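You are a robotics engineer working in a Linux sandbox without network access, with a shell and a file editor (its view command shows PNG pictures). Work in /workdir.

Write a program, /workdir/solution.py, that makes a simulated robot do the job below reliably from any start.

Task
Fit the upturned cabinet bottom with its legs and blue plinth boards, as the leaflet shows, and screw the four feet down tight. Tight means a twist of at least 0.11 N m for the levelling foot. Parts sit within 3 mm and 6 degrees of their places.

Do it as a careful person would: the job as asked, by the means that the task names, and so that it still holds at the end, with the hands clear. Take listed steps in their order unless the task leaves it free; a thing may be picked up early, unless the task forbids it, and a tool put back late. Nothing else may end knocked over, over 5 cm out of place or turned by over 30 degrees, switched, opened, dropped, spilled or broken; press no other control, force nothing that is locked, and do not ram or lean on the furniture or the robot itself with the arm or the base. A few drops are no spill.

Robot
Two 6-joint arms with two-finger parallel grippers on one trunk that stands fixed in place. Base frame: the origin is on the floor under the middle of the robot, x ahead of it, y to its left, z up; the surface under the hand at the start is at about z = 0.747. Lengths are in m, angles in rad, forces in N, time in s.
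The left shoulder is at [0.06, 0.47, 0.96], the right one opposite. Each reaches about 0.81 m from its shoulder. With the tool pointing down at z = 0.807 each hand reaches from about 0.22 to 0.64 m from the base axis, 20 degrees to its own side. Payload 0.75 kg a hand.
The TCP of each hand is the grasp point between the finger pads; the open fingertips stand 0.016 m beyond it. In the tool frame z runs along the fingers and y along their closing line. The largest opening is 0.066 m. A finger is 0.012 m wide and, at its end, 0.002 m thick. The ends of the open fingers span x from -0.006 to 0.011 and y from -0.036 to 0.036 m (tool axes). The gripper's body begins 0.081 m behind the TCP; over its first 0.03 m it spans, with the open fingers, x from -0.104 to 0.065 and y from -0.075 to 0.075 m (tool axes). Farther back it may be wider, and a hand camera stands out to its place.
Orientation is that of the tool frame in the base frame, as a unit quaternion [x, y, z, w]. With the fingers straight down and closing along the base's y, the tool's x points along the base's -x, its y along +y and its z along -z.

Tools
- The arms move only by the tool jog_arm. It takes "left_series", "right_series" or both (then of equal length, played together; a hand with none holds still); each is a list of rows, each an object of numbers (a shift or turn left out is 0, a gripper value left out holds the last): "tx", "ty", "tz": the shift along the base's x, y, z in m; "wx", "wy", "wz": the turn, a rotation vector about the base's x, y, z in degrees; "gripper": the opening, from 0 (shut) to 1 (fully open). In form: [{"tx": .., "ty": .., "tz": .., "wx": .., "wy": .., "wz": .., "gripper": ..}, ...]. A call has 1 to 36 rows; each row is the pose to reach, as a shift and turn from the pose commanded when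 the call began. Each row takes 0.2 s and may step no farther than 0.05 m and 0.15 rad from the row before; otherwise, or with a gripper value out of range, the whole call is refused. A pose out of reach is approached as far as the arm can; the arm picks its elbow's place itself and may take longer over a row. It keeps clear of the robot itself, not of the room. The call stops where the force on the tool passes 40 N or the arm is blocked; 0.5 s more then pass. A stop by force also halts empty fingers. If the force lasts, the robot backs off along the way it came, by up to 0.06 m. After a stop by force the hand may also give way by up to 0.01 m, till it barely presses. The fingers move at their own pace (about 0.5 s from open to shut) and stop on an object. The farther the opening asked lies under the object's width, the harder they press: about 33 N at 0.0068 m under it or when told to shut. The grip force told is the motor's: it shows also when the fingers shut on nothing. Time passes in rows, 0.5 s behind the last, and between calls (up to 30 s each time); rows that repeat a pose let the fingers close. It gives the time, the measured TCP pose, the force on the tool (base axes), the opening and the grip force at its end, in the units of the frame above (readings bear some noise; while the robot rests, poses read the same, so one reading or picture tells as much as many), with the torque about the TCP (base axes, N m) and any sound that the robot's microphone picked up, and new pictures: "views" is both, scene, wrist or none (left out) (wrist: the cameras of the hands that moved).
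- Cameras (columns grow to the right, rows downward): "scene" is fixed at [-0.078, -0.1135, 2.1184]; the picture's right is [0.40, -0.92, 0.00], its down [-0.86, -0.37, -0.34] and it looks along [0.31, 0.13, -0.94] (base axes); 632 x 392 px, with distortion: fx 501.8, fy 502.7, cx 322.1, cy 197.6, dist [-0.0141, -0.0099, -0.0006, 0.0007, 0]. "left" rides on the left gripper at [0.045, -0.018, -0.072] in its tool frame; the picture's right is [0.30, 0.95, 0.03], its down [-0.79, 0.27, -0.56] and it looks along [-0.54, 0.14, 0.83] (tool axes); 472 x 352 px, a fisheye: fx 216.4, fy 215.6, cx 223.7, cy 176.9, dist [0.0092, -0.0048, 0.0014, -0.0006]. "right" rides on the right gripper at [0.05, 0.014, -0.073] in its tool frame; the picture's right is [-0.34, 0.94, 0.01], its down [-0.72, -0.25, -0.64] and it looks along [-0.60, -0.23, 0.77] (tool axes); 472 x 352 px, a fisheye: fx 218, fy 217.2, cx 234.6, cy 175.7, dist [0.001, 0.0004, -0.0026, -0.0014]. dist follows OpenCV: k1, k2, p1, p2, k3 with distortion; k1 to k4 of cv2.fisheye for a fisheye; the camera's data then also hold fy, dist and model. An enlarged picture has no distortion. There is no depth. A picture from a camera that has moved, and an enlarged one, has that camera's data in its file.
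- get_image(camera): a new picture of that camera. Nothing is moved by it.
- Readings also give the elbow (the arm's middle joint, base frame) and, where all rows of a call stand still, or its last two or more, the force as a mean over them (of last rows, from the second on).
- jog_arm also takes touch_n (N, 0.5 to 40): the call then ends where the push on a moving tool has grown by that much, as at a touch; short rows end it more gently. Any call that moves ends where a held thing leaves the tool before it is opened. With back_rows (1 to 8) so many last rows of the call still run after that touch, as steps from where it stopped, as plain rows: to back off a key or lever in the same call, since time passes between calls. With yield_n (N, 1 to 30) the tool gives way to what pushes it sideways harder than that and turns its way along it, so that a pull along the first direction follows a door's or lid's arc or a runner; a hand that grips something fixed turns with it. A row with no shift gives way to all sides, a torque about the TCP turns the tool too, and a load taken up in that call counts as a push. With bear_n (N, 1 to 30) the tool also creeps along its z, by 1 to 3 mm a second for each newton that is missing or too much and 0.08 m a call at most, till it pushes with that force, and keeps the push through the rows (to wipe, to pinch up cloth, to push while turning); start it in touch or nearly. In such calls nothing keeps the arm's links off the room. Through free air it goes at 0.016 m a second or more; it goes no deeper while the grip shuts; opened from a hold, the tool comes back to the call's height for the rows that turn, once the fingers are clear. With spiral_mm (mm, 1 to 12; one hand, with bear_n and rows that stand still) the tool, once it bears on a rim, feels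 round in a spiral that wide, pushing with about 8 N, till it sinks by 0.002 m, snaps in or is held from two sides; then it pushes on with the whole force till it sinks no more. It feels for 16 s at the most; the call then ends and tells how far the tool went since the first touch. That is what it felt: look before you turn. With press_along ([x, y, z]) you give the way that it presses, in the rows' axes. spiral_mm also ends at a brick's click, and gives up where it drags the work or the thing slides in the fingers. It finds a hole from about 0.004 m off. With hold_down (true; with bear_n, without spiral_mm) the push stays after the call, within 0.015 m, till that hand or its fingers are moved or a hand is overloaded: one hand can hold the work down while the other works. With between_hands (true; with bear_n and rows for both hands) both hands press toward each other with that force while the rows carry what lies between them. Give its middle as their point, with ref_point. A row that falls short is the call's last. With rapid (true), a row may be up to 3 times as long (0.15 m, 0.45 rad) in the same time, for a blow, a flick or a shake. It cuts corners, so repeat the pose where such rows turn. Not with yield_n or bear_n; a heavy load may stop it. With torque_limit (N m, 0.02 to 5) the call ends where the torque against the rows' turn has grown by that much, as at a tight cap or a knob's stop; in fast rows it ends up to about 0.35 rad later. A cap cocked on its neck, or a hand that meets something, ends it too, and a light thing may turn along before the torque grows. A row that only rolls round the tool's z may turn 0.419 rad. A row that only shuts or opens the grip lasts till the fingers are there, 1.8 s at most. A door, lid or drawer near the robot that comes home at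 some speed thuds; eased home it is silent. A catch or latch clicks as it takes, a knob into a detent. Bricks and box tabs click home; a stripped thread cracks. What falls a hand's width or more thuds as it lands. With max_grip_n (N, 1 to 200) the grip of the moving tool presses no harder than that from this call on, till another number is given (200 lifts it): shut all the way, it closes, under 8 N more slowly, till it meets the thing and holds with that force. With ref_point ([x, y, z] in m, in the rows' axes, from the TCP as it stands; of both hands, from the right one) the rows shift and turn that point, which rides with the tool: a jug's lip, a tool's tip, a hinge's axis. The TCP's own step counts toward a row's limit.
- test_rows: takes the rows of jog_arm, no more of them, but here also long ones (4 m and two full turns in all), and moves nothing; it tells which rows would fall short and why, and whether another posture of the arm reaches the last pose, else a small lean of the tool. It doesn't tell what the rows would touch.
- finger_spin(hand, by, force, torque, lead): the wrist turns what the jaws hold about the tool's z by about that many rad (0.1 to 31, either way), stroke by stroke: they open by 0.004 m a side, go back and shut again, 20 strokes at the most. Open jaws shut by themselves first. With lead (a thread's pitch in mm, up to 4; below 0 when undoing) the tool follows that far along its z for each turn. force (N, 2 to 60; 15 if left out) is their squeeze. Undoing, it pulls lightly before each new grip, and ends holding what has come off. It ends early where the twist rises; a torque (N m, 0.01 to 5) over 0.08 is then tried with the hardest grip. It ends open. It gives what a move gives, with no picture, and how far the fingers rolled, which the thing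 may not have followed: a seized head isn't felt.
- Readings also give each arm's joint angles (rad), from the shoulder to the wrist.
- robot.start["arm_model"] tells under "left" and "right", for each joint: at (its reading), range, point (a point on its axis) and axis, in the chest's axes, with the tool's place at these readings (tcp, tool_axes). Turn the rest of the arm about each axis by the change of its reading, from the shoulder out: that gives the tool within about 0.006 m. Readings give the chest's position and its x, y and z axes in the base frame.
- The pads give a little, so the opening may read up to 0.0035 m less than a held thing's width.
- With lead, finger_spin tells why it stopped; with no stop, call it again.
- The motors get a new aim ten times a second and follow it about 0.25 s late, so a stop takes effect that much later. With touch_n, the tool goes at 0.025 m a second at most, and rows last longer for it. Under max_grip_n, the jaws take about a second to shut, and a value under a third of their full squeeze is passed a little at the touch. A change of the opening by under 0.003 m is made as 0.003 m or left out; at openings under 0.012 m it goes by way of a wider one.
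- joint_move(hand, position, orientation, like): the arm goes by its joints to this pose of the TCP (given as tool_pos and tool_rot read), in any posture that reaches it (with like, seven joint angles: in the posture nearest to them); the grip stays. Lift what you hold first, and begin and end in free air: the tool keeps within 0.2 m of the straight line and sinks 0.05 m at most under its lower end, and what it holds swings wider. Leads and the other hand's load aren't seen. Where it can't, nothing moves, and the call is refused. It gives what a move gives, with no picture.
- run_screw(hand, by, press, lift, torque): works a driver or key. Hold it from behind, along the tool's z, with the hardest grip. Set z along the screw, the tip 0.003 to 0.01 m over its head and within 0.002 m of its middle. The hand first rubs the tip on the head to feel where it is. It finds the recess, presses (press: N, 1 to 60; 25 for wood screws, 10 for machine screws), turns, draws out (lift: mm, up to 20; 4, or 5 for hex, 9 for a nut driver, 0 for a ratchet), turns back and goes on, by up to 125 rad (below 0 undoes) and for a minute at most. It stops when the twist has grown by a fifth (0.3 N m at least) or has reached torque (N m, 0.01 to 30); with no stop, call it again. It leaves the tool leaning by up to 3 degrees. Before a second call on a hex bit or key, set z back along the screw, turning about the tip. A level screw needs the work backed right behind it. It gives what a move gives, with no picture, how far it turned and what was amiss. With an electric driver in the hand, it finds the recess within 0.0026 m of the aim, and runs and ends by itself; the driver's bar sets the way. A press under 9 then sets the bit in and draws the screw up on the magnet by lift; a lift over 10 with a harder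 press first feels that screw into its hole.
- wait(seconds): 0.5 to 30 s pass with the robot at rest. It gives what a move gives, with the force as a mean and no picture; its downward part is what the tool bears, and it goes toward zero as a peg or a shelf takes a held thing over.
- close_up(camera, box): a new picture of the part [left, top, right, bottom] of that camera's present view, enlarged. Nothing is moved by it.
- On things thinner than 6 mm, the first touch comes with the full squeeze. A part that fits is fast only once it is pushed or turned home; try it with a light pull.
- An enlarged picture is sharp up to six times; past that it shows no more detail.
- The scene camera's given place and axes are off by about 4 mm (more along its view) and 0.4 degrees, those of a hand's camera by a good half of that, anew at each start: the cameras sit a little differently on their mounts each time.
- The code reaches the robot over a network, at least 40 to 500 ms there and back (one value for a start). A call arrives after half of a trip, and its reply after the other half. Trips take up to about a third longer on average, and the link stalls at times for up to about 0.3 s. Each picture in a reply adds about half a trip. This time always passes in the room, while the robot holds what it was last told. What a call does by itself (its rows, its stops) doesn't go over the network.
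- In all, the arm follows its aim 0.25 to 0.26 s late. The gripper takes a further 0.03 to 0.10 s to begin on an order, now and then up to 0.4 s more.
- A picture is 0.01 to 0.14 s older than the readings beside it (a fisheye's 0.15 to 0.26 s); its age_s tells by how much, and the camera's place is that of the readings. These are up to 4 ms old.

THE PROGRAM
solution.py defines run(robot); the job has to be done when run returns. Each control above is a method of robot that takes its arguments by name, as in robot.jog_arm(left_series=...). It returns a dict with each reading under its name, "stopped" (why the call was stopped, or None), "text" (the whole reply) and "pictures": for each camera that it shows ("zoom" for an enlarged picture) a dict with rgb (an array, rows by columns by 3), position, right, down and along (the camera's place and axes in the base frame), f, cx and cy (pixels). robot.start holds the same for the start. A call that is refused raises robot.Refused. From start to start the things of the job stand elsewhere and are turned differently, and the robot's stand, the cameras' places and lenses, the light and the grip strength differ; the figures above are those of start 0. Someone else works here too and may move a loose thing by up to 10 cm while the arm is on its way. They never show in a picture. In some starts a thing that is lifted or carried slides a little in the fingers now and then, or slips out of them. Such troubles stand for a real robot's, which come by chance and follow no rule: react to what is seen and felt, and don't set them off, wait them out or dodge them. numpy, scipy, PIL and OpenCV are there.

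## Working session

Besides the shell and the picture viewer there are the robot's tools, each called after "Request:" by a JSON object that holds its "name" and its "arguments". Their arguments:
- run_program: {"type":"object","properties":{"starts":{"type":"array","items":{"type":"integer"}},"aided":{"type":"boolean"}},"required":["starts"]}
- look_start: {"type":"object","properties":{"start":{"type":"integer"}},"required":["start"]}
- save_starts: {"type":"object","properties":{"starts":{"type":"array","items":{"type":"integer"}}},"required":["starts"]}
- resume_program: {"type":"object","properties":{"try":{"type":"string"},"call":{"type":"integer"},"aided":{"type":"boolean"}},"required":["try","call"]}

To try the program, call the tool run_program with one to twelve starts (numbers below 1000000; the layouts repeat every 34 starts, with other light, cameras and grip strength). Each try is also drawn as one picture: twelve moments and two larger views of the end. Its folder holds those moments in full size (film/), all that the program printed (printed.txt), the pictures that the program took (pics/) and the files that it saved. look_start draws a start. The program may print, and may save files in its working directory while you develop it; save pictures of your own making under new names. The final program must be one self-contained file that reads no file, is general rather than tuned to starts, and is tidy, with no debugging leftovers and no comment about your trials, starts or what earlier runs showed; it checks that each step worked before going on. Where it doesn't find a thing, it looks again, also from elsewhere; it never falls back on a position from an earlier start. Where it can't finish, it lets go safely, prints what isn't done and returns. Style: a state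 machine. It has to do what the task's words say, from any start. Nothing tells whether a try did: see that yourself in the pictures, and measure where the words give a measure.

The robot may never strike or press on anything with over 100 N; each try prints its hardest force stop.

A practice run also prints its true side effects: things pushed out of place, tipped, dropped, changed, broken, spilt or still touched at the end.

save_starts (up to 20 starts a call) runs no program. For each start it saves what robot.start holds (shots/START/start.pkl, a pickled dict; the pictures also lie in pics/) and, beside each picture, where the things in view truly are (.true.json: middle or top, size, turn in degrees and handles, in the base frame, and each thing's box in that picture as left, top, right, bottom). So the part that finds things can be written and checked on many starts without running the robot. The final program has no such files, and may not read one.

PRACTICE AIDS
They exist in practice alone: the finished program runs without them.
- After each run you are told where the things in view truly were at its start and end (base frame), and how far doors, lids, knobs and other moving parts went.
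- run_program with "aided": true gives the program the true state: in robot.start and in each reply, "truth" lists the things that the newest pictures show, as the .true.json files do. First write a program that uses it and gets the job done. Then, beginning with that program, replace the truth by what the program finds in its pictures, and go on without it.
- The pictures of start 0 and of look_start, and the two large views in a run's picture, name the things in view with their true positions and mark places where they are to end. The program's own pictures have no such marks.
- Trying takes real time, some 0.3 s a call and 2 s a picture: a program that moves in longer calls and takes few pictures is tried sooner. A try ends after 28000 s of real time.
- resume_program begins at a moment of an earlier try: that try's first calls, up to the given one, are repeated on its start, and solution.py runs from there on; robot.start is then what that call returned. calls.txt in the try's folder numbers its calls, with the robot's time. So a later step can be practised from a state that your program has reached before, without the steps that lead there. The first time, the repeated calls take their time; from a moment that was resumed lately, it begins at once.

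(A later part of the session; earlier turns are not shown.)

```bash
cd /workdir; cat runs/023*/trace.txt | cut -c1-220
```

```text
ENTER #536 t=950 real=1 
    hover 20.0 [0.5 1.5 19.3 0.1 -0.1 -0.1] F [-1.0 1.2 1.2] #537
     see foot 0.70 160 [0.0 0.0 -0.0 0.0 -0.1 -0.1] #539
     see work 0.62 1006 [0.1 -0.2 0.6 -0.0 -0.0 0.1] #539
    opening [0.1 -0.0 0.0 0.0 0.0 0.0]
    line_up [0.2 1.2 18.0 0.1 -0.2 -0.1] #542
    press 2 to 16.5 [0.7 2.0 14.0 0.5 -0.3 -0.1] F [-7.1 5.7 0.8] load 0.0 #543
    line_up [0.5 -0.6 13.0 -0.2 -0.3 0.2] #546
    press 4 to 7.0 [0.4 -1.1 13.0 -0.3 -0.3 0.2] F [-0.6 0.2 2.4] load 4.9 #548
BACK_OUT #548 t=960 real=17 
ENTER #550 t=963 real=21 
    hover 20.0 [1.2 0.0 18.2 0.3 -0.4 0.2] F [-3.4 1.2 2.2] #553
     see foot 0.70 160 [0.0 0.0 0.0 -0.0 -0.1 -0.0] #555
     see work 0.63 1013 [0.4 -0.3 0.9 -0.0 -0.1 0.1] #555
    opening [-0.0 0.3 0.0 0.0 0.0 0.0]
    line_up [1.0 2.6 13.6 1.0 -0.3 0.1] #558
    press 2 to 16.5 [1.0 2.6 13.6 1.0 -0.3 0.1] F [-10.8 7.4 -1.0] load 0.0 #558
    line_up [-0.2 -0.8 14.8 0.2 0.1 -0.2] #561
    press 4 to 7.0 [-0.9 -3.6 13.3 -0.5 0.2 -0.2] F [-3.3 1.2 6.8] load 5.2 #564
BACK_OUT #564 t=977 real=39 
ENTER #566 t=979 real=43 
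    hover 20.0 [-1.7 0.1 21.2 -0.1 0.2 0.2] F [1.6 -1.3 2.2] #569
     see foot 0.69 161 [-0.1 -0.1 0.1 -0.1 0.1 -0.0] #571
     see work 0.63 993 [0.2 -0.4 0.8 -0.0 -0.1 0.1] #571
    opening [0.0 0.3 0.0 0.0 0.0 0.0]
    line_up [-0.3 0.8 17.0 0.3 -0.0 -0.3] #574
    press 2 to 16.5 [-0.3 1.1 15.0 0.3 -0.0 -0.3] F [2.6 -2.6 1.4] load 0.9 #576
    line_up [-0.2 0.8 13.9 0.3 -0.1 -0.0] #579
    press 5 to 7.0 [-0.8 -0.5 9.0 0.1 0.1 -0.0] F [6.6 -6.2 9.7] load 5.5 #583
SCREW #583 t=996 real=66 
    wind 244 left [0.8 -1.6 1.5 0.4 -0.0 0.3] F [-5.1 3.0 -0.6] M [-0.13 -0.02  0.07] w41.0 h 8.4
RELEASE #585 t=1009 real=108 
    grip 50.7 -> 50.8 F [-8.7 6.1 -1.6] 
CHOOSE #588 t=1013 real=115 
APPROACH #588 t=1013 real=115 far left foot left cost 0.0 final True lean 0/1 at [490.7 135.6 861.1]
     see foot 0.77 177 [-0.3 -0.1 -2.4 -0.0 0.4 1.7] #591
     see foot 0.71 180 [-0.3 0.2 0.1 -0.2 0.2 1.5] #595
GRASP #595 t=1033 real=130 
    grip 0.0 -> 41.0 F [-1.8 1.7 2.2] [0.6 0.4 1.8 0.1 -0.4 -0.1]
SCREW #597 t=1037 real=136 
    wind 332 left [0.8 0.5 0.0 -0.0 0.3 0.3] F [9.2 -7.5 1.9] M [ 0.14 -0.02  0.11] w40.7 h 5.6
RELEASE #600 t=1061 real=209 
    grip 50.7 -> 50.8 F [-4.6 1.9 -0.7] 
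CHOOSE #603 t=1065 real=215 
APPROACH #603 t=1065 real=216 far left foot left cost 0.0 final True lean 0/1 at [490.1 136.8 856.1]
     see foot 0.77 171 [0.6 -1.1 0.2 0.2 -0.0 2.3] #606
     see foot 0.73 180 [-0.1 -0.0 -0.2 0.0 0.2 2.3] #608
GRASP #608 t=1082 real=229 
    grip 0.0 -> 41.0 F [5.8 -4.3 5.9] [-0.1 0.1 -1.3 -0.4 0.4 -0.2]
SCREW #611 t=1086 real=233 
    wind 332 left [-0.5 0.0 0.3 -0.5 0.3 0.1] F [6.6 -6.6 1.4] M [-0.02  0.03  0.11] w41.0 h 3.2
RELEASE #614 t=1104 real=295 
    grip 50.7 -> 50.8 F [6.2 -3.5 1.4] 
CHOOSE #617 t=1108 real=303 
APPROACH #617 t=1108 real=303 far left foot left cost 0.0 final True lean 0/1 at [490.8 135.3 853.4]
     see foot 0.79 178 [-0.1 0.2 -0.5 0.6 0.3 2.9] #620
     see foot 0.74 178 [-0.1 -0.1 0.1 0.0 0.1 2.9] #624
GRASP #624 t=1129 real=319 
    grip 0.0 -> 40.0 F [-5.7 5.2 1.9] [1.9 -1.8 4.7 0.0 0.1 -0.1]
SCREW #627 t=1133 real=325 
     !! #629 stopped in row 11 (left hand): the torque grew by the amount asked; the commanded pose is now the measured one | stopped in row 11 (left hand): the torque grew by the amount asked; the commanded pose is now 
    wind 332 left [1.5 0.1 1.1 1.2 -0.3 153.1] F [4.3 -2.6 2.6] M [0.12 0.16 0.01] w40.0 h 0.9
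RELEASE #629 t=1148 real=376 
    grip 50.7 -> 51.1 F [-0.1 -0.2 -1.4] 
CHOOSE #632 t=1152 real=381 
APPROACH #632 t=1152 real=382 far left foot left cost 0.0 final True lean 0/1 at [492.4 134.4 851.1]
     see foot 0.77 177 [-1.7 1.3 0.2 -0.3 -0.3 -2.5] #635
     see foot 0.72 178 [-0.3 0.6 0.1 -0.2 0.2 -2.5] #638
GRASP #638 t=1164 real=390 
    grip 0.0 -> 40.3 F [1.1 -2.5 3.4] [2.8 -1.3 3.5 0.3 -0.6 0.0]
SCREW #641 t=1168 real=394 
     !! #642 stopped in row 3 (left hand): the torque grew by the amount asked; the commanded pose is now the measured one | stopped in row 3 (left hand): the torque grew by the amount asked; the commanded pose is now th
    wind 332 left [1.7 -1.3 2.3 0.1 -0.1 -32.2] F [5.7 -4.4 1.8] M [-0.1   0.03 -0.01] w40.7 h 0.6
RELEASE #642 t=1169 real=398 
    grip 50.7 -> 50.8 F [0.0 0.9 -0.9] 
VERIFY #645 t=1173 real=404 
     see work 0.57 1583 [0.3 -0.6 0.5 -0.2 -0.1 -0.1] #647
     see foot 0.75 358 [-1.3 0.8 0.6 0.1 0.0 0.6] #647
    misfit [1.1 0.6 1.0 0.4 0.1 5.3] True
CHOOSE #647 t=1173 real=406 
APPROACH #647 t=1173 real=407 far right foot right cost 2.1 final True lean 14/15 at [329.0 -184.7 780.4]
     see foot 0.72 163 [-0.9 -0.9 -2.7 -0.7 0.1 1.4] #652
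     see foot 0.68 186 [-0.1 -0.2 3.8 -0.3 -0.4 1.3] #655
     see foot 0.69 184 [0.2 0.1 0.2 -0.1 -0.1 1.3] #657
GRASP #657 t=1203 real=427 
    grip 0.0 -> 41.0 F [-1.8 -2.2 4.7] [0.7 -0.1 -0.3 0.3 0.1 -0.4]
CARRY #660 t=1206 real=431 
     see foot 0.66 163 [-0.3 0.2 -0.1 -0.2 -1.0 0.3] #664
     see work 0.63 1192 [-1.7 -0.3 0.2 0.1 0.3 -0.6] #664
ENTER #664 t=1216 real=442 
    hover 20.0 [-0.6 0.5 17.5 0.1 -0.1 -0.1] F [2.4 3.0 1.3] #666
     see foot 0.68 164 [0.2 0.0 -0.3 -0.2 0.3 0.5] #668
     see work 0.61 930 [-0.3 -0.2 0.1 0.1 0.0 -0.1] #668
    opening [-0.0 0.0 0.0 0.0 0.0 0.0]
    line_up [1.0 1.2 15.6 0.4 0.0 0.5] #671
    press 2 to 16.5 [1.0 1.2 15.6 0.4 0.0 0.5] F [-1.1 -1.5 0.2] load 0.0 #671
    line_up [1.4 1.5 16.3 0.4 0.0 0.4] #674
    press 4 to 7.0 [0.9 -1.3 9.2 -0.1 -0.1 0.2] F [5.6 5.9 9.1] load 4.6 #679
SCREW #679 t=1232 real=466 
    wind 20 left [0.9 -0.1 0.5 -0.0 -0.1 -0.3] F [-3.3 -5.4 -1.0] M [-0.05  0.09  0.09] w41.0 h 9.5
RELEASE #680 t=1233 real=472 
    grip 50.7 -> 51.1 F [3.0 4.9 -0.5] 
CHOOSE #683 t=1237 real=478 
APPROACH #683 t=1237 real=478 far right foot right cost 1.1 final True lean 15/15 at [466.4 -9.8 862.7]
     see foot 0.70 185 [-0.7 -0.3 -2.2 -0.3 0.7 1.4] #685
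     see foot 0.72 182 [-0.2 -0.3 -0.1 -0.4 0.2 1.2] #688
GRASP #688 t=1246 real=486 
    grip 0.0 -> 41.0 F [-7.2 -7.2 2.0] [0.2 0.1 3.2 0.7 0.2 -0.1]
SCREW #691 t=1250 real=491 
    wind 52 left [-0.4 0.9 0.2 0.3 0.2 0.2] F [-7.3 -10.8 -0.2] M [ 0.23 -0.08  0.1 ] w41.0 h 9.8
RELEASE #692 t=1254 real=503 
    grip 50.7 -> 51.1 F [7.3 9.8 1.4] 
CHOOSE #695 t=1258 real=509 
APPROACH #695 t=1258 real=509 far right foot right cost 0.0 final True lean 23/22 at [465.2 -8.9 859.8]
     see foot 0.72 187 [0.5 -1.6 0.3 -0.5 -0.1 2.0] #697
     see foot 0.77 186 [0.5 -0.3 0.1 0.0 -0.0 1.7] #701
GRASP #701 t=1270 real=519 
    grip 0.0 -> 41.0 F [10.0 8.7 -0.4] [-0.6 -0.6 -0.4 0.2 -0.0 0.4]
SCREW #703 t=1272 real=523 
    wind 136 left [-0.4 0.5 -0.3 -0.1 0.1 -0.0] F [-7.4 -11.6 0.1] M [ 0.17 -0.04  0.12] w41.0 h 8.4
RELEASE #704 t=1282 real=554 
    grip 50.7 -> 50.8 F [7.5 10.4 -0.7] 
CHOOSE #707 t=1286 real=561 
APPROACH #707 t=1286 real=561 far right foot right cost 0.0 final True lean 15/15 at [466.0 -9.6 861.0]
     see foot 0.70 186 [-0.3 -0.2 -4.9 -0.8 0.2 1.4] #709
     see foot 0.72 186 [1.2 0.3 2.9 -0.0 0.0 1.6] #713
     see foot 0.68 186 [-0.1 -0.2 0.4 -0.1 -0.2 1.6] #716
GRASP #716 t=1301 real=572 
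    grip 0.0 -> 40.3 F [0.2 1.1 0.4] [-0.5 -0.4 -8.9 -0.3 -0.1 0.3]
SCREW #719 t=1306 real=578 
    wind 116 left [2.1 -2.4 -1.3 0.3 -0.2 0.0] F [-11.2 -13.2 6.6] M [-0.37  0.15  0.15] w40.3 h 6.8
RELEASE #720 t=1312 real=601 
    grip 50.7 -> 50.4 F [4.9 8.0 -0.1] 
CHOOSE #723 t=1316 real=608 
APPROACH #723 t=1316 real=608 far right foot right cost 0.0 final True lean 15/15 at [469.2 -12.0 857.2]
     see foot 0.72 181 [-2.0 2.5 0.9 -1.2 0.3 1.2] #725
     !! #726 None | right hand out of reach, approached as far as the arm can: row 1 (row 1: the arm is stretched; short by 0.013 m and 0.035 rad)
     see foot 0.69 185 [-0.7 -0.5 -2.8 -0.1 0.6 1.4] #729
     see foot 0.68 185 [0.4 0.2 2.7 0.0 -0.2 1.4] #733
     !! #735 None | right hand out of reach, approached as far as the arm can: row 1 (row 1: the arm is stretched; short by 0.016 m and 0.035 rad)
     see foot 0.70 183 [-0.1 -0.5 -0.5 -0.3 0.1 1.6] #737
GRASP #737 t=1336 real=624 
    grip 0.0 -> 41.0 F [12.5 12.1 0.2] [-0.5 -0.2 -2.3 0.8 -1.5 0.1]
SCREW #740 t=1340 real=628 
    wind 116 left [1.0 -1.2 0.0 -0.0 0.0 0.1] F [-1.3 -2.2 6.9] M [-0.33  0.23  0.08] w40.7 h 6.2
RELEASE #741 t=1349 real=658 
    grip 50.7 -> 50.8 F [9.4 12.1 -0.3] 
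CHOOSE #744 t=1353 real=665 
APPROACH #744 t=1353 real=665 far right foot right cost 0.0 final True lean 23/23 at [468.0 -11.1 859.6]
     see foot 0.75 188 [-1.8 1.3 -4.1 -0.4 -0.0 1.0] #746
     see foot 0.72 187 [0.3 -0.7 0.9 -0.1 -0.2 1.2] #749
GRASP #749 t=1363 real=673 
    grip 0.0 -> 40.3 F [1.0 0.5 -1.2] [0.1 -0.9 4.0 0.0 0.3 0.1]
SCREW #752 t=1367 real=676 
    wind 136 left [-0.9 1.1 -1.9 -0.2 0.5 0.3] F [-7.3 -11.5 -0.9] M [0.2  0.04 0.11] w40.3 h 2.9
RELEASE #753 t=1375 real=701 
    grip 50.7 -> 51.1 F [5.2 7.6 -1.0] 
CHOOSE #756 t=1379 real=707 
APPROACH #756 t=1379 real=708 far right foot right cost 0.0 final True lean 15/15 at [466.0 -8.9 851.6]
     see foot 0.71 186 [0.2 -1.3 4.4 -0.2 -0.2 1.8] #758
     see foot 0.74 186 [-0.4 -0.1 -0.4 -0.1 -0.1 1.5] #760
GRASP #760 t=1386 real=714 
    grip 0.0 -> 40.0 F [8.6 8.5 5.6] [-0.4 1.4 2.6 0.1 0.2 0.3]
SCREW #763 t=1390 real=718 
    wind 112 left [-0.1 0.2 0.3 -0.0 -0.0 0.1] F [-7.1 -10.8 0.0] M [ 0.15 -0.01  0.13] w40.0 h 4.6
RELEASE #764 t=1396 real=735 
    grip 50.7 -> 51.1 F [0.8 1.3 0.4] 
CHOOSE #767 t=1400 real=740 
APPROACH #767 t=1400 real=741 far right foot right cost 0.0 final True lean 15/15 at [465.8 -9.8 858.5]
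     see foot 0.68 186 [-0.2 -0.6 -3.4 -0.3 0.2 3.5] #769
     see foot 0.67 186 [-0.0 -0.7 -0.1 -0.1 -0.1 3.4] #772
GRASP #772 t=1409 real=747 
    grip 0.0 -> 40.7 F [10.8 10.1 -1.1] [-0.1 0.3 -3.6 0.1 -0.0 0.3]
SCREW #775 t=1414 real=750 
    wind 116 left [-0.0 1.5 -0.3 -0.3 0.2 -0.1] F [-7.8 -10.3 -0.4] M [0.15 0.03 0.11] w40.7 h 3.4
RELEASE #776 t=1422 real=773 
    grip 50.7 -> 50.8 F [6.4 9.4 -0.1] 
CHOOSE #779 t=1425 real=779 
APPROACH #779 t=1425 real=780 far right foot right cost 0.0 final True lean 15/15 at [466.5 -8.5 856.3]
     !! #780 None | right hand out of reach, approached as far as the arm can: row 1 (row 1: the arm is stretched; short by 0.004 m and 0.0 rad)
     see foot 0.68 186 [0.3 -0.6 -3.0 -0.3 -0.3 2.9] #781
     see foot 0.69 184 [-0.8 -1.7 0.7 0.1 0.1 3.4] #785
GRASP #785 t=1435 real=788 
    grip 0.0 -> 41.0 F [10.7 9.9 -0.3] [-0.1 1.0 0.0 -0.4 0.2 -0.3]
SCREW #788 t=1440 real=793 
    wind 112 left [-0.4 1.8 -0.0 -0.4 0.1 0.4] F [-8.9 -11.8 0.7] M [0.13 0.04 0.12] w41.0 h 2.7
RELEASE #789 t=1447 real=815 
    grip 50.7 -> 51.1 F [-6.9 -7.9 -1.7] 
CHOOSE #792 t=1451 real=821 
APPROACH #792 t=1451 real=822 far right foot right cost 0.0 final True lean 23/23 at [465.9 -8.9 854.8]
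     !! #793 None | right hand out of reach, approached as far as the arm can: row 3 (row 3: the arm is stretched; short by 0.002 m and 0.122 rad)
     see foot 0.76 186 [0.6 -0.6 -1.7 -0.5 0.3 4.0] #794
     see foot 0.71 188 [1.0 -0.2 0.1 0.6 -0.3 4.2] #798
GRASP #798 t=1461 real=830 
    grip 0.0 -> 41.0 F [-1.4 -1.5 0.2] [-1.3 -0.7 -3.2 -1.0 0.9 0.2]
SCREW #800 t=1465 real=835 
    wind 136 left [0.3 0.9 -0.9 0.2 -0.0 -0.1] F [-8.2 -13.0 2.0] M [-0.02  0.08  0.04] w41.0 h 0.9
RELEASE #801 t=1473 real=867 
    grip 50.7 -> 51.1 F [4.2 6.9 0.2] 
CHOOSE #804 t=1477 real=874 
APPROACH #804 t=1477 real=874 far right foot right cost 0.0 final True lean 15/15 at [468.0 -8.2 851.2]
     see foot 0.68 187 [-1.5 -1.2 -1.1 -0.8 -0.5 4.0] #806
     see foot 0.67 186 [-0.3 -0.6 2.8 0.0 0.1 3.7] #809
     see foot 0.66 187 [-0.0 -0.3 -0.8 0.3 -0.0 3.7] #811
GRASP #811 t=1488 real=884 
    grip 0.0 -> 40.3 F [-0.3 -0.3 0.0] [-0.2 -0.2 -0.2 -0.5 0.3 -0.1]
SCREW #814 t=1493 real=888 
     !! #815 stopped in row 13 (right hand): the torque grew by the amount asked; the commanded pose is now the measured one | stopped in row 13 (right hand): the torque grew by the amount asked; the commanded pose is no
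    wind 116 left [0.0 -1.3 0.6 -0.4 -0.0 72.5] F [-4.2 -5.3 -0.3] M [ 0.07 -0.23  0.17] w40.3 h 1.4
RELEASE #815 t=1499 real=909 
    grip 50.7 -> 50.4 F [-6.7 -7.9 -0.6] 
CHOOSE #818 t=1503 real=915 
APPROACH #818 t=1503 real=915 far right foot right cost 0.0 final True lean 23/23 at [465.4 -10.6 852.1]
     see foot 0.71 188 [1.5 1.0 0.1 0.1 -0.3 8.0] #820
     see foot 0.67 188 [-1.0 -1.0 -0.7 0.2 0.1 7.4] #823
GRASP #823 t=1512 real=922 
    grip 0.0 -> 41.0 F [8.1 7.7 7.5] [1.2 0.9 4.6 0.5 0.2 0.2]
SCREW #826 t=1516 real=927 
     !! #827 stopped in row 4 (right hand): the torque grew by the amount asked; the commanded pose is now the measured one | stopped in row 4 (right hand): the torque grew by the amount asked; the commanded pose is now 
    wind 136 left [3.7 -2.8 4.4 -0.3 0.4 130.5] F [-10.5 -8.7 -0.6] M [-0.1  -0.09 -0.04] w40.7 h 4.4
RELEASE #827 t=1517 real=932 
    grip 50.7 -> 50.8 F [8.9 7.1 0.6] 
VERIFY #830 t=1521 real=937 
     see work 0.57 2741 [0.2 -0.8 0.8 -0.2 -0.3 -0.1] #832
     see foot 0.35 372 [-1.7 -1.9 -1.8 -0.2 -0.4 0.1] #832
    misfit [1.8 0.5 4.9 -0.3 -0.3 -4.7] False
INSPECT #832 t=1521 real=939 
     see work 0.66 1258 [-0.5 0.0 -0.3 -0.0 0.0 -0.0] #834
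     see work 0.60 1543 [-0.4 0.3 0.4 -0.0 0.0 -0.3] #836
     see work 0.57 1364 [-0.2 0.1 0.7 -0.0 -0.1 -0.1] #838
    found {'foot': 1} 
CHOOSE #838 t=1537 real=959 
APPROACH #838 t=1537 real=960 far right foot right cost 2.1 final True lean 15/15 at [264.9 -173.6 781.8]
     see foot 0.71 164 [-0.4 -2.5 -4.3 -0.5 0.3 3.4] #841
     see foot 0.67 190 [-1.2 0.6 4.0 -0.2 -0.0 3.7] #843
     see foot 0.67 183 [-0.0 -0.1 0.1 -0.2 0.2 3.6] #845
GRASP #845 t=1560 real=975 
    grip 0.0 -> 40.3 F [1.0 0.6 3.6] [-1.1 0.4 -0.0 0.2 -0.2 0.0]
CARRY #847 t=1563 real=980 
     see foot 0.51 171 [-0.4 0.2 0.4 -0.2 -0.7 0.1] #852
     see foot 0.72 171 [-0.1 -0.1 -0.0 -0.9 -1.1 2.8] #852
     see work 0.54 1261 [0.1 -0.2 -2.1 0.0 0.2 -0.3] #852
ENTER #852 t=1573 real=994 
    hover 20.0 [0.3 -3.2 27.5 -0.4 -0.3 -0.5] F [1.9 -0.4 15.1] #855
     see foot 0.72 169 [0.7 0.0 -0.6 0.2 -0.9 0.2] #857
     see work 0.61 1091 [0.2 0.1 1.0 0.1 -0.0 0.1] #857
    opening [-0.0 -0.0 0.0 0.0 0.0 0.0]
    hover 20.0 [1.2 -3.1 25.7 -0.3 -0.6 -0.4] F [3.9 0.3 23.5] #860
    line_up [0.4 -0.3 25.3 0.3 -0.1 0.1] #863
    press 2 to 16.5 [0.5 0.4 25.3 0.5 -0.0 -0.0] F [-3.6 -10.4 20.5] load 2.7 #865
    line_up [0.7 -0.0 25.1 0.3 -0.1 -0.0] #868
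    press 4 to 7.0 [0.5 -0.2 22.2 0.5 0.1 0.1] F [5.7 5.1 29.7] load 5.1 #872
BACK_OUT #872 t=1597 real=1065 
ENTER #874 t=1599 real=1071 
    hover 20.0 [-0.5 1.2 22.0 0.1 0.1 -0.3] F [-6.3 -11.9 24.9] #875
     see foot 0.62 170 [0.5 0.2 3.7 0.4 -3.0 -0.4] #877
     see work 0.61 1003 [-0.4 -0.1 -0.4 0.0 0.1 -0.2] #877
    opening [-0.0 -0.0 0.0 0.0 0.0 0.0]
    hover 20.0 [0.8 -0.7 25.1 -0.4 -0.6 -0.3] F [3.6 0.2 30.0] #880
    line_up [0.8 0.2 25.0 -0.5 -0.4 0.0] #883
    press 2 to 16.5 [1.3 -0.7 23.9 -0.5 -0.3 0.4] F [-9.1 -15.2 31.5] load 2.5 #885
< truncated lines 263-5115 >
... see foot 0.59 101 [0.7 0.1 -0.1 0.2 1.7 0.1] #4165
     see work 0.19 850 [-1.4 -1.3 -3.1 -0.3 0.3 -0.1] #4165
     see work 0.19 829 [-4.6 -3.8 0.3 -0.1 -0.1 -0.3] #4165
    opening [-0.0 0.0 0.0 0.0 0.0 0.0]
     !! #4166 None | stops so far: 56, the hardest at 48 N
     !! #4167 None | stops so far: 56, the hardest at 48 N
     !! #4168 None | stops so far: 56, the hardest at 48 N
    hover 20.0 [0.3 -1.4 23.4 -0.2 -0.2 -0.2] F [-0.9 -5.1 14.4] #4168
     !! #4169 None | stops so far: 56, the hardest at 48 N
     !! #4170 None | stops so far: 56, the hardest at 48 N
     !! #4171 None | stops so far: 56, the hardest at 48 N
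    line_up [0.7 2.4 22.8 0.4 0.1 -0.3] #4171
     !! #4172 None | stops so far: 56, the hardest at 48 N
     !! #4173 None | stops so far: 56, the hardest at 48 N
     !! #4174 None | stops so far: 56, the hardest at 48 N
    press 2 to 16.5 [1.3 3.5 21.8 0.1 0.0 -0.4] F [0.8 0.4 15.3] load 2.6 #4174
     !! #4175 None | stops so far: 56, the hardest at 48 N
     !! #4176 None | stops so far: 56, the hardest at 48 N
     !! #4177 None | stops so far: 56, the hardest at 48 N
    line_up [-0.5 1.5 22.9 -3.8 1.5 0.0] #4177
     !! #4178 None | stops so far: 56, the hardest at 48 N
     !! #4179 None | stops so far: 56, the hardest at 48 N
     !! #4180 None | stops so far: 56, the hardest at 48 N
     !! #4181 None | stops so far: 56, the hardest at 48 N
    press 6 to 7.0 [-1.0 1.0 22.0 -4.0 1.8 -0.2] F [-1.9 -1.5 15.1] load 6.8 #4181
BACK_OUT #4181 t=5533 real=10693 
     !! #4182 None | stops so far: 56, the hardest at 48 N
     !! #4183 None | stops so far: 56, the hardest at 48 N
ENTER #4183 t=5535 real=10699 
     !! #4184 None | stops so far: 56, the hardest at 48 N
     !! #4185 None | stops so far: 56, the hardest at 48 N
     !! #4186 None | stops so far: 56, the hardest at 48 N
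    hover 20.0 [-1.0 -0.9 19.8 -0.0 0.2 -0.2] F [1.0 0.5 10.4] #4186
     see foot 0.42 101 [-0.0 -0.0 2.8 -0.2 3.9 0.1] #4188
     see foot 0.53 109 [1.4 -0.4 2.2 -0.6 6.1 0.5] #4188
     see work 0.15 779 [0.2 -0.1 1.3 -0.2 -0.1 0.1] #4188
     see work 0.17 771 [7.2 -16.1 2.1 0.0 -0.2 -0.7] #4188
    opening [-0.0 0.0 0.0 0.0 0.0 0.0]
     !! #4189 None | stops so far: 56, the hardest at 48 N
     !! #4190 None | stops so far: 56, the hardest at 48 N
     !! #4191 None | stops so far: 56, the hardest at 48 N
    hover 20.0 [0.6 -0.3 22.8 -0.4 -0.1 0.1] F [-0.8 -2.1 13.8] #4191
     !! #4192 None | stops so far: 56, the hardest at 48 N
     !! #4193 None | stops so far: 56, the hardest at 48 N
     !! #4194 None | stops so far: 56, the hardest at 48 N
    line_up [1.1 1.4 21.5 0.3 0.3 0.1] #4194
     !! #4195 None | stops so far: 56, the hardest at 48 N
     !! #4196 None | stops so far: 56, the hardest at 48 N
     !! #4197 None | stops so far: 56, the hardest at 48 N
    press 2 to 16.5 [2.3 4.4 19.1 0.2 0.5 0.3] F [0.3 -0.2 15.7] load 2.6 #4197
     !! #4198 None | stops so far: 56, the hardest at 48 N
     !! #4199 None | stops so far: 56, the hardest at 48 N
     !! #4200 None | stops so far: 56, the hardest at 48 N
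    line_up [-1.2 -0.8 20.5 -4.2 2.3 0.0] #4200
     !! #4201 None | stops so far: 56, the hardest at 48 N
     !! #4202 None | stops so far: 56, the hardest at 48 N
     !! #4203 None | stops so far: 56, the hardest at 48 N
     !! #4204 None | stops so far: 56, the hardest at 48 N
     !! #4205 None | stops so far: 56, the hardest at 48 N
     !! #4206 None | stops so far: 56, the hardest at 48 N
    press 7 to 7.0 [-4.1 -6.1 15.7 -4.1 1.9 -0.9] F [2.3 1.8 15.2] load 7.5 #4206
BACK_OUT #4206 t=5562 real=10809 
     !! #4207 None | stops so far: 56, the hardest at 48 N
     !! #4208 None | stops so far: 56, the hardest at 48 N
ENTER #4208 t=5564 real=10822 
     !! #4209 None | stops so far: 56, the hardest at 48 N
     !! #4210 None | stops so far: 56, the hardest at 48 N
     !! #4211 None | stops so far: 56, the hardest at 48 N
    hover 20.0 [-0.5 0.1 17.7 0.1 0.2 -0.1] F [1.0 1.0 2.5] #4211
     see foot 0.35 103 [1.7 -0.2 -1.7 0.1 -1.6 -0.0] #4213
     see foot 0.45 105 [7.7 1.1 13.8 -2.6 -10.1 -1.1] #4213
     see work 0.19 526 [-0.1 0.1 0.1 -0.1 -0.0 0.1] #4213
     see work 0.19 523 [-0.4 0.1 0.2 -0.2 -0.0 0.0] #4213
    opening [-0.0 0.0 0.0 0.0 0.0 0.0]
     !! #4214 None | stops so far: 56, the hardest at 48 N
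     !! #4215 None | stops so far: 56, the hardest at 48 N
    line_up [-0.2 0.1 18.5 -0.5 0.3 0.1] #4215
     !! #4216 None | stops so far: 56, the hardest at 48 N
    press 2 to 16.5 [-0.3 -0.5 16.3 -0.7 0.5 0.3] F [-3.4 -6.6 4.5] load 0.5 #4216
     !! #4217 None | stops so far: 56, the hardest at 48 N
     !! #4218 None | stops so far: 56, the hardest at 48 N
     !! #4219 None | stops so far: 56, the hardest at 48 N
    line_up [1.0 -0.3 16.3 -0.3 0.1 0.2] #4219
     !! #4220 None | stops so far: 56, the hardest at 48 N
     !! #4221 None | stops so far: 56, the hardest at 48 N
     !! #4222 None | stops so far: 56, the hardest at 48 N
     !! #4223 None | stops so far: 56, the hardest at 48 N
     !! #4224 None | stops so far: 56, the hardest at 48 N
    press 8 to 7.0 [0.4 -1.4 15.5 -0.2 0.2 0.0] F [-2.1 -5.3 10.8] load 8.0 #4224
BACK_OUT #4224 t=5583 real=10902 
     !! #4225 None | stops so far: 56, the hardest at 48 N
     !! #4226 None | stops so far: 56, the hardest at 48 N
ENTER #4226 t=5586 real=10910 
STOW #4226 t=5586 real=10910 
CARRY #4226 t=5586 real=10911 
     !! #4227 None | stops so far: 56, the hardest at 48 N
     !! #4228 None | right hand out of reach, approached as far as the arm can: row 24 (row 24: the arm would meet the robot's body; short by 0.013 m and 0.017 rad) | stops so far: 56, the hardest at 48 N
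     see foot 0.33 103 [0.8 -0.2 -1.0 -0.2 -0.4 -0.0] #4230
     see foot 0.63 150 [-1.7 1.1 1.6 12.7 22.6 1.8] #4230
     see work 0.36 266 [-0.1 0.8 0.0 0.1 0.0 0.0] #4230
     see work 0.47 277 [5.5 1.5 -0.2 -0.0 0.0 -0.7] #4230
SET_DOWN #4230 t=5593 real=10924 
     !! #4231 None | right hand out of reach, approached as far as the arm can: row 1 (row 1: the arm would meet the robot's body; short by 0.007 m and 0.122 rad) | stops so far: 56, the hardest at 48 N
     !! #4232 None | right hand out of reach, approached as far as the arm can: row 1 (row 1: the arm would meet the robot's body; short by 0.004 m and 0.07 rad) | stops so far: 56, the hardest at 48 N
     !! #4233 None | right hand out of reach, approached as far as the arm can: row 1 (row 1: the arm would meet the robot's body; short by 0.005 m and 0.07 rad) | stops so far: 56, the hardest at 48 N
    hover 6.0 [-0.1 6.2 56.4 24.3 -8.9 1.8] F [-0.5 -4.4 2.5] #4233
     !! #4234 None | stops so far: 56, the hardest at 48 N
    press 2 to 0.0 [-0.1 6.2 56.4 24.3 -8.9 1.8] F [-0.9 -3.3 3.1] load 3.7 #4234
RELEASE #4234 t=5599 real=10929 
     !! #4235 None | stops so far: 56, the hardest at 48 N
     !! #4236 None | stops so far: 56, the hardest at 48 N
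    grip 50.7 -> 51.1 F [0.3 5.5 -2.0] 
     !! #4237 None | stops so far: 56, the hardest at 48 N
CHOOSE #4237 t=5603 real=10932 
APPROACH #4237 t=5603 real=10933 far right foot right cost 1.0 final True lean 11/15 at [264.8 -105.4 846.2]
     !! #4238 None | stops so far: 56, the hardest at 48 N
     see foot 0.16 188 [0.9 9.7 -3.4 -2.2 5.1 -0.7] #4239
INSPECT #4239 t=5609 real=10937 
     !! #4240 None | stops so far: 56, the hardest at 48 N
     see work 0.27 295 [-0.2 -1.7 -0.8 -0.3 0.1 -0.3] #4241
     see work 0.42 269 [-19.5 12.1 -0.4 0.0 0.1 -3.5] #4241
     !! #4242 None | stops so far: 56, the hardest at 48 N
     see work 0.33 1497 [-0.2 -0.3 -0.4 -0.1 0.1 -0.0] #4243
     see work 0.33 1497 [0.8 -3.5 -0.4 0.0 0.0 0.4] #4243
     !! #4244 None | stops so far: 56, the hardest at 48 N
     see work 0.39 298 [0.2 0.6 0.4 0.1 -0.1 0.0] #4245
     see work 0.39 300 [0.3 1.2 0.3 0.0 -0.0 -0.0] #4245
    found {'foot': 3} foot 3.0 (334,-114,787) t175
CHOOSE #4245 t=5622 real=10957 
SURVEY #4245 t=5622 real=10960 
     !! #4246 None | stops so far: 56, the hardest at 48 N
     !! #4247 None | stops so far: 56, the hardest at 48 N
     !! #4248 None | stops so far: 56, the hardest at 48 N
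     see work 0.26 1561 [-0.5 1.2 -0.3 0.2 0.2 -0.0] #4249
     see work 0.28 1559 [-0.7 4.5 0.7 -0.3 -0.0 -0.6] #4249
     !! #4250 None | stops so far: 56, the hardest at 48 N
     see work 0.18 530 [-0.0 1.3 -0.7 0.3 0.1 0.2] #4251
     see work 0.20 498 [2.1 18.8 -0.4 0.1 0.0 0.2] #4251
     !! #4252 None | stops so far: 56, the hardest at 48 N
     !! #4253 None | stops so far: 56, the hardest at 48 N
     see work 0.31 1115 [-0.1 0.7 -0.6 0.2 0.1 0.1] #4254
     see work 0.44 896 [32.2 -24.1 0.3 0.1 -0.0 -8.4] #4254
     !! #4255 None | stops so far: 56, the hardest at 48 N
     !! #4256 None | stops so far: 56, the hardest at 48 N
     !! #4257 None | stops so far: 56, the hardest at 48 N
     !! #4258 None | stops so far: 56, the hardest at 48 N
     see work 0.28 1693 [-0.4 -1.8 -1.0 -0.4 0.2 -0.2] #4259
     see work 0.33 1658 [-21.1 10.2 1.2 0.3 -0.0 -6.7] #4259
     !! #4260 None | stops so far: 56, the hardest at 48 N
     see work 0.32 1107 [-0.6 -0.2 -0.5 -0.1 0.2 -0.0] #4261
     see work 0.31 1098 [-1.5 0.0 -0.5 -0.1 0.1 -0.2] #4261
     !! #4262 None | stops so far: 56, the hardest at 48 N
     see work 0.35 1155 [-0.9 -0.1 -0.6 -0.0 0.2 0.1] #4263
     see work 0.46 973 [-57.4 30.6 -0.4 0.2 0.0 -8.6] #4263
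    found {'foot': 3} foot 3.5 (334,-114,785) t171
CHOOSE #4263 t=5702 real=11028 
SURVEY #4263 t=5702 real=11030 
     !! #4264 None | stops so far: 56, the hardest at 48 N
     !! #4265 None | stops so far: 56, the hardest at 48 N
     see work 0.20 1688 [-0.3 1.2 -0.3 0.2 0.1 -0.1] #4266
     see work 0.26 1778 [-17.3 9.0 1.4 -0.4 -0.0 -1.5] #4266
     !! #4267 None | stops so far: 56, the hardest at 48 N
     see work 0.27 413 [-0.3 0.6 -0.5 0.2 0.1 0.0] #4268
     see work 0.26 414 [-2.0 1.1 -0.5 0.1 0.0 0.3] #4268
     !! #4269 None | stops so far: 56, the hardest at 48 N
     see work 0.25 1597 [0.3 0.9 -0.2 0.2 -0.1 0.1] #4270
     see work 0.25 1596 [-1.8 2.9 -0.0 0.0 -0.1 0.5] #4270
     !! #4271 None | stops so far: 56, the hardest at 48 N
     !! #4272 None | stops so far: 56, the hardest at 48 N
     !! #4273 None | stops so far: 56, the hardest at 48 N
     see work 0.31 1413 [-0.2 -0.1 -0.4 -0.1 0.0 -0.0] #4274
     see work 0.30 1405 [-0.6 0.0 -0.3 -0.1 -0.0 -0.1] #4274
     !! #4275 None | stops so far: 56, the hardest at 48 N
     see work 0.30 818 [-0.4 -0.2 -0.5 -0.1 0.1 0.0] #4276
     see work 0.30 822 [-0.5 -1.8 -0.4 -0.0 0.0 0.2] #4276
     !! #4277 None | stops so far: 56, the hardest at 48 N
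     see work 0.29 1659 [-0.8 0.4 -0.2 0.1 0.1 0.3] #4278
     see work 0.33 1604 [-36.8 17.9 0.1 -0.1 -0.0 -3.9] #4278
    found {'foot': 3} 
CHOOSE #4278 t=5778 real=11090 
SURVEY #4278 t=5778 real=11090 
     !! #4279 None | stops so far: 56, the hardest at 48 N
     !! #4280 None | stops so far: 56, the hardest at 48 N
     !! #4281 None | stops so far: 56, the hardest at 48 N
     see work 0.22 1464 [-0.1 0.7 0.5 0.1 0.0 0.0] #4282
     see work 0.30 1360 [-9.1 3.0 0.4 -0.1 -0.0 -6.2] #4282
     !! #4283 None | stops so far: 56, the hardest at 48 N
     see work 0.57 126 [0.1 0.5 -0.2 0.1 0.0 0.1] #4284
     !! #4285 None | stops so far: 56, the hardest at 48 N
     see work 0.24 1672 [0.1 0.7 -0.1 0.2 -0.0 -0.2] #4286
     see work 0.31 1674 [1.3 6.9 -0.4 -0.2 0.2 -2.5] #4286
     !! #4287 None | stops so far: 56, the hardest at 48 N
     !! #4288 None | stops so far: 56, the hardest at 48 N
     !! #4289 None | stops so far: 56, the hardest at 48 N
     see work 0.31 1472 [-0.3 -0.3 0.6 0.0 0.1 -0.1] #4290
     see work 0.31 1474 [-1.5 -1.3 1.1 0.1 -0.1 -0.0] #4290
     !! #4291 None | stops so far: 56, the hardest at 48 N
     see work 0.23 804 [-1.9 0.3 -0.7 -0.0 0.4 0.2] #4292
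     see work 0.36 766 [-31.5 3.8 0.1 0.1 0.1 -3.8] #4292
     !! #4293 None | stops so far: 56, the hardest at 48 N
     !! #4294 None | stops so far: 56, the hardest at 48 N
     see work 0.27 1677 [-0.7 0.2 -0.4 0.0 0.1 0.3] #4295
     see work 0.30 1611 [-28.8 2.1 -0.8 0.2 0.0 -2.7] #4295
    found {'foot': 3} 
CHOOSE #4295 t=5854 real=11149 
SURVEY #4295 t=5854 real=11149 
     !! #4296 None | stops so far: 56, the hardest at 48 N
     !! #4297 None | stops so far: 56, the hardest at 48 N
     see work 0.27 1448 [-1.0 -1.9 0.3 -0.3 0.1 -0.5] #4298
     see work 0.29 1442 [-2.2 -8.6 -0.3 -0.0 0.1 -0.4] #4298
     !! #4299 None | stops so far: 56, the hardest at 48 N
     see work 0.43 373 [0.1 0.4 -0.1 0.1 -0.0 0.1] #4300
     see work 0.43 374 [1.1 1.3 -0.2 -0.0 0.0 -0.1] #4300
     !! #4301 None | stops so far: 56, the hardest at 48 N
     see work 0.24 1655 [0.4 0.9 -0.3 0.1 -0.0 -0.1] #4302
     see work 0.29 1647 [-9.9 5.7 -1.3 -0.4 0.2 -1.6] #4302
     !! #4303 None | stops so far: 56, the hardest at 48 N
     !! #4304 None | stops so far: 56, the hardest at 48 N
     !! #4305 None | stops so far: 56, the hardest at 48 N
     see work 0.31 1375 [-0.1 -1.4 -0.8 -0.3 0.1 -0.3] #4306
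     see work 0.32 1355 [-5.9 4.1 0.5 0.1 -0.1 -2.5] #4306
     !! #4307 None | stops so far: 56, the hardest at 48 N
     see work 0.30 394 [-0.4 -0.2 -0.3 -0.1 0.1 -0.0] #4308
     see work 0.47 337 [-36.4 10.4 -0.4 -0.0 0.2 -3.0] #4308
     !! #4309 None | stops so far: 56, the hardest at 48 N
     see work 0.27 1541 [0.2 0.0 0.2 0.0 -0.1 -0.0] #4310
     see work 0.27 1540 [-0.0 -0.4 0.4 0.1 -0.1 -0.0] #4310
    found {'foot': 3} 
CHOOSE #4310 t=5929 real=11210 
SURVEY #4310 t=5929 real=11210 
     !! #4311 None | stops so far: 56, the hardest at 48 N
     !! #4312 None | stops so far: 56, the hardest at 48 N
     !! #4313 None | stops so far: 56, the hardest at 48 N
     see work 0.36 435 [0.0 0.7 -0.5 0.1 0.0 -0.0] #4314
     see work 0.36 435 [0.4 1.2 -0.6 -0.0 0.1 -0.1] #4314
     !! #4315 None | stops so far: 56, the hardest at 48 N
     see work 0.26 1305 [-0.1 0.6 -0.3 0.1 0.1 -0.0] #4316
     see work 0.30 1368 [-17.1 6.1 -0.4 0.1 0.1 -1.2] #4316
     !! #4317 None | stops so far: 56, the hardest at 48 N
     see work 0.25 1742 [0.1 1.1 -0.4 0.2 0.0 -0.0] #4318
     see work 0.30 1718 [9.1 3.1 -0.4 -0.2 0.1 -4.4] #4318
     !! #4319 None | stops so far: 56, the hardest at 48 N
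     !! #4320 None | stops so far: 56, the hardest at 48 N
     !! #4321 None | stops so far: 56, the hardest at 48 N
     see work 0.24 1703 [-0.6 0.2 0.1 0.0 0.1 -0.0] #4322
     see work 0.28 1715 [-20.0 10.7 0.0 -0.0 0.0 -6.5] #4322
     !! #4323 None | stops so far: 56, the hardest at 48 N
     see work 0.47 138 [-0.6 -0.3 -0.3 -0.1 0.1 0.0] #4324
     !! #4325 None | stops so far: 56, the hardest at 48 N
     see work 0.30 1648 [-2.0 -0.1 -1.0 -0.1 0.4 0.5] #4326
     see work 0.29 1682 [5.3 -4.3 -0.3 -0.1 0.1 1.6] #4326
    found {'foot': 3} foot 2.9 (333,-115,790) t172
CHOOSE #4326 t=6003 real=11269 
FINISH #4326 t=6003 real=11269 
     !! #4327 None | stops so far: 56, the hardest at 48 N
```

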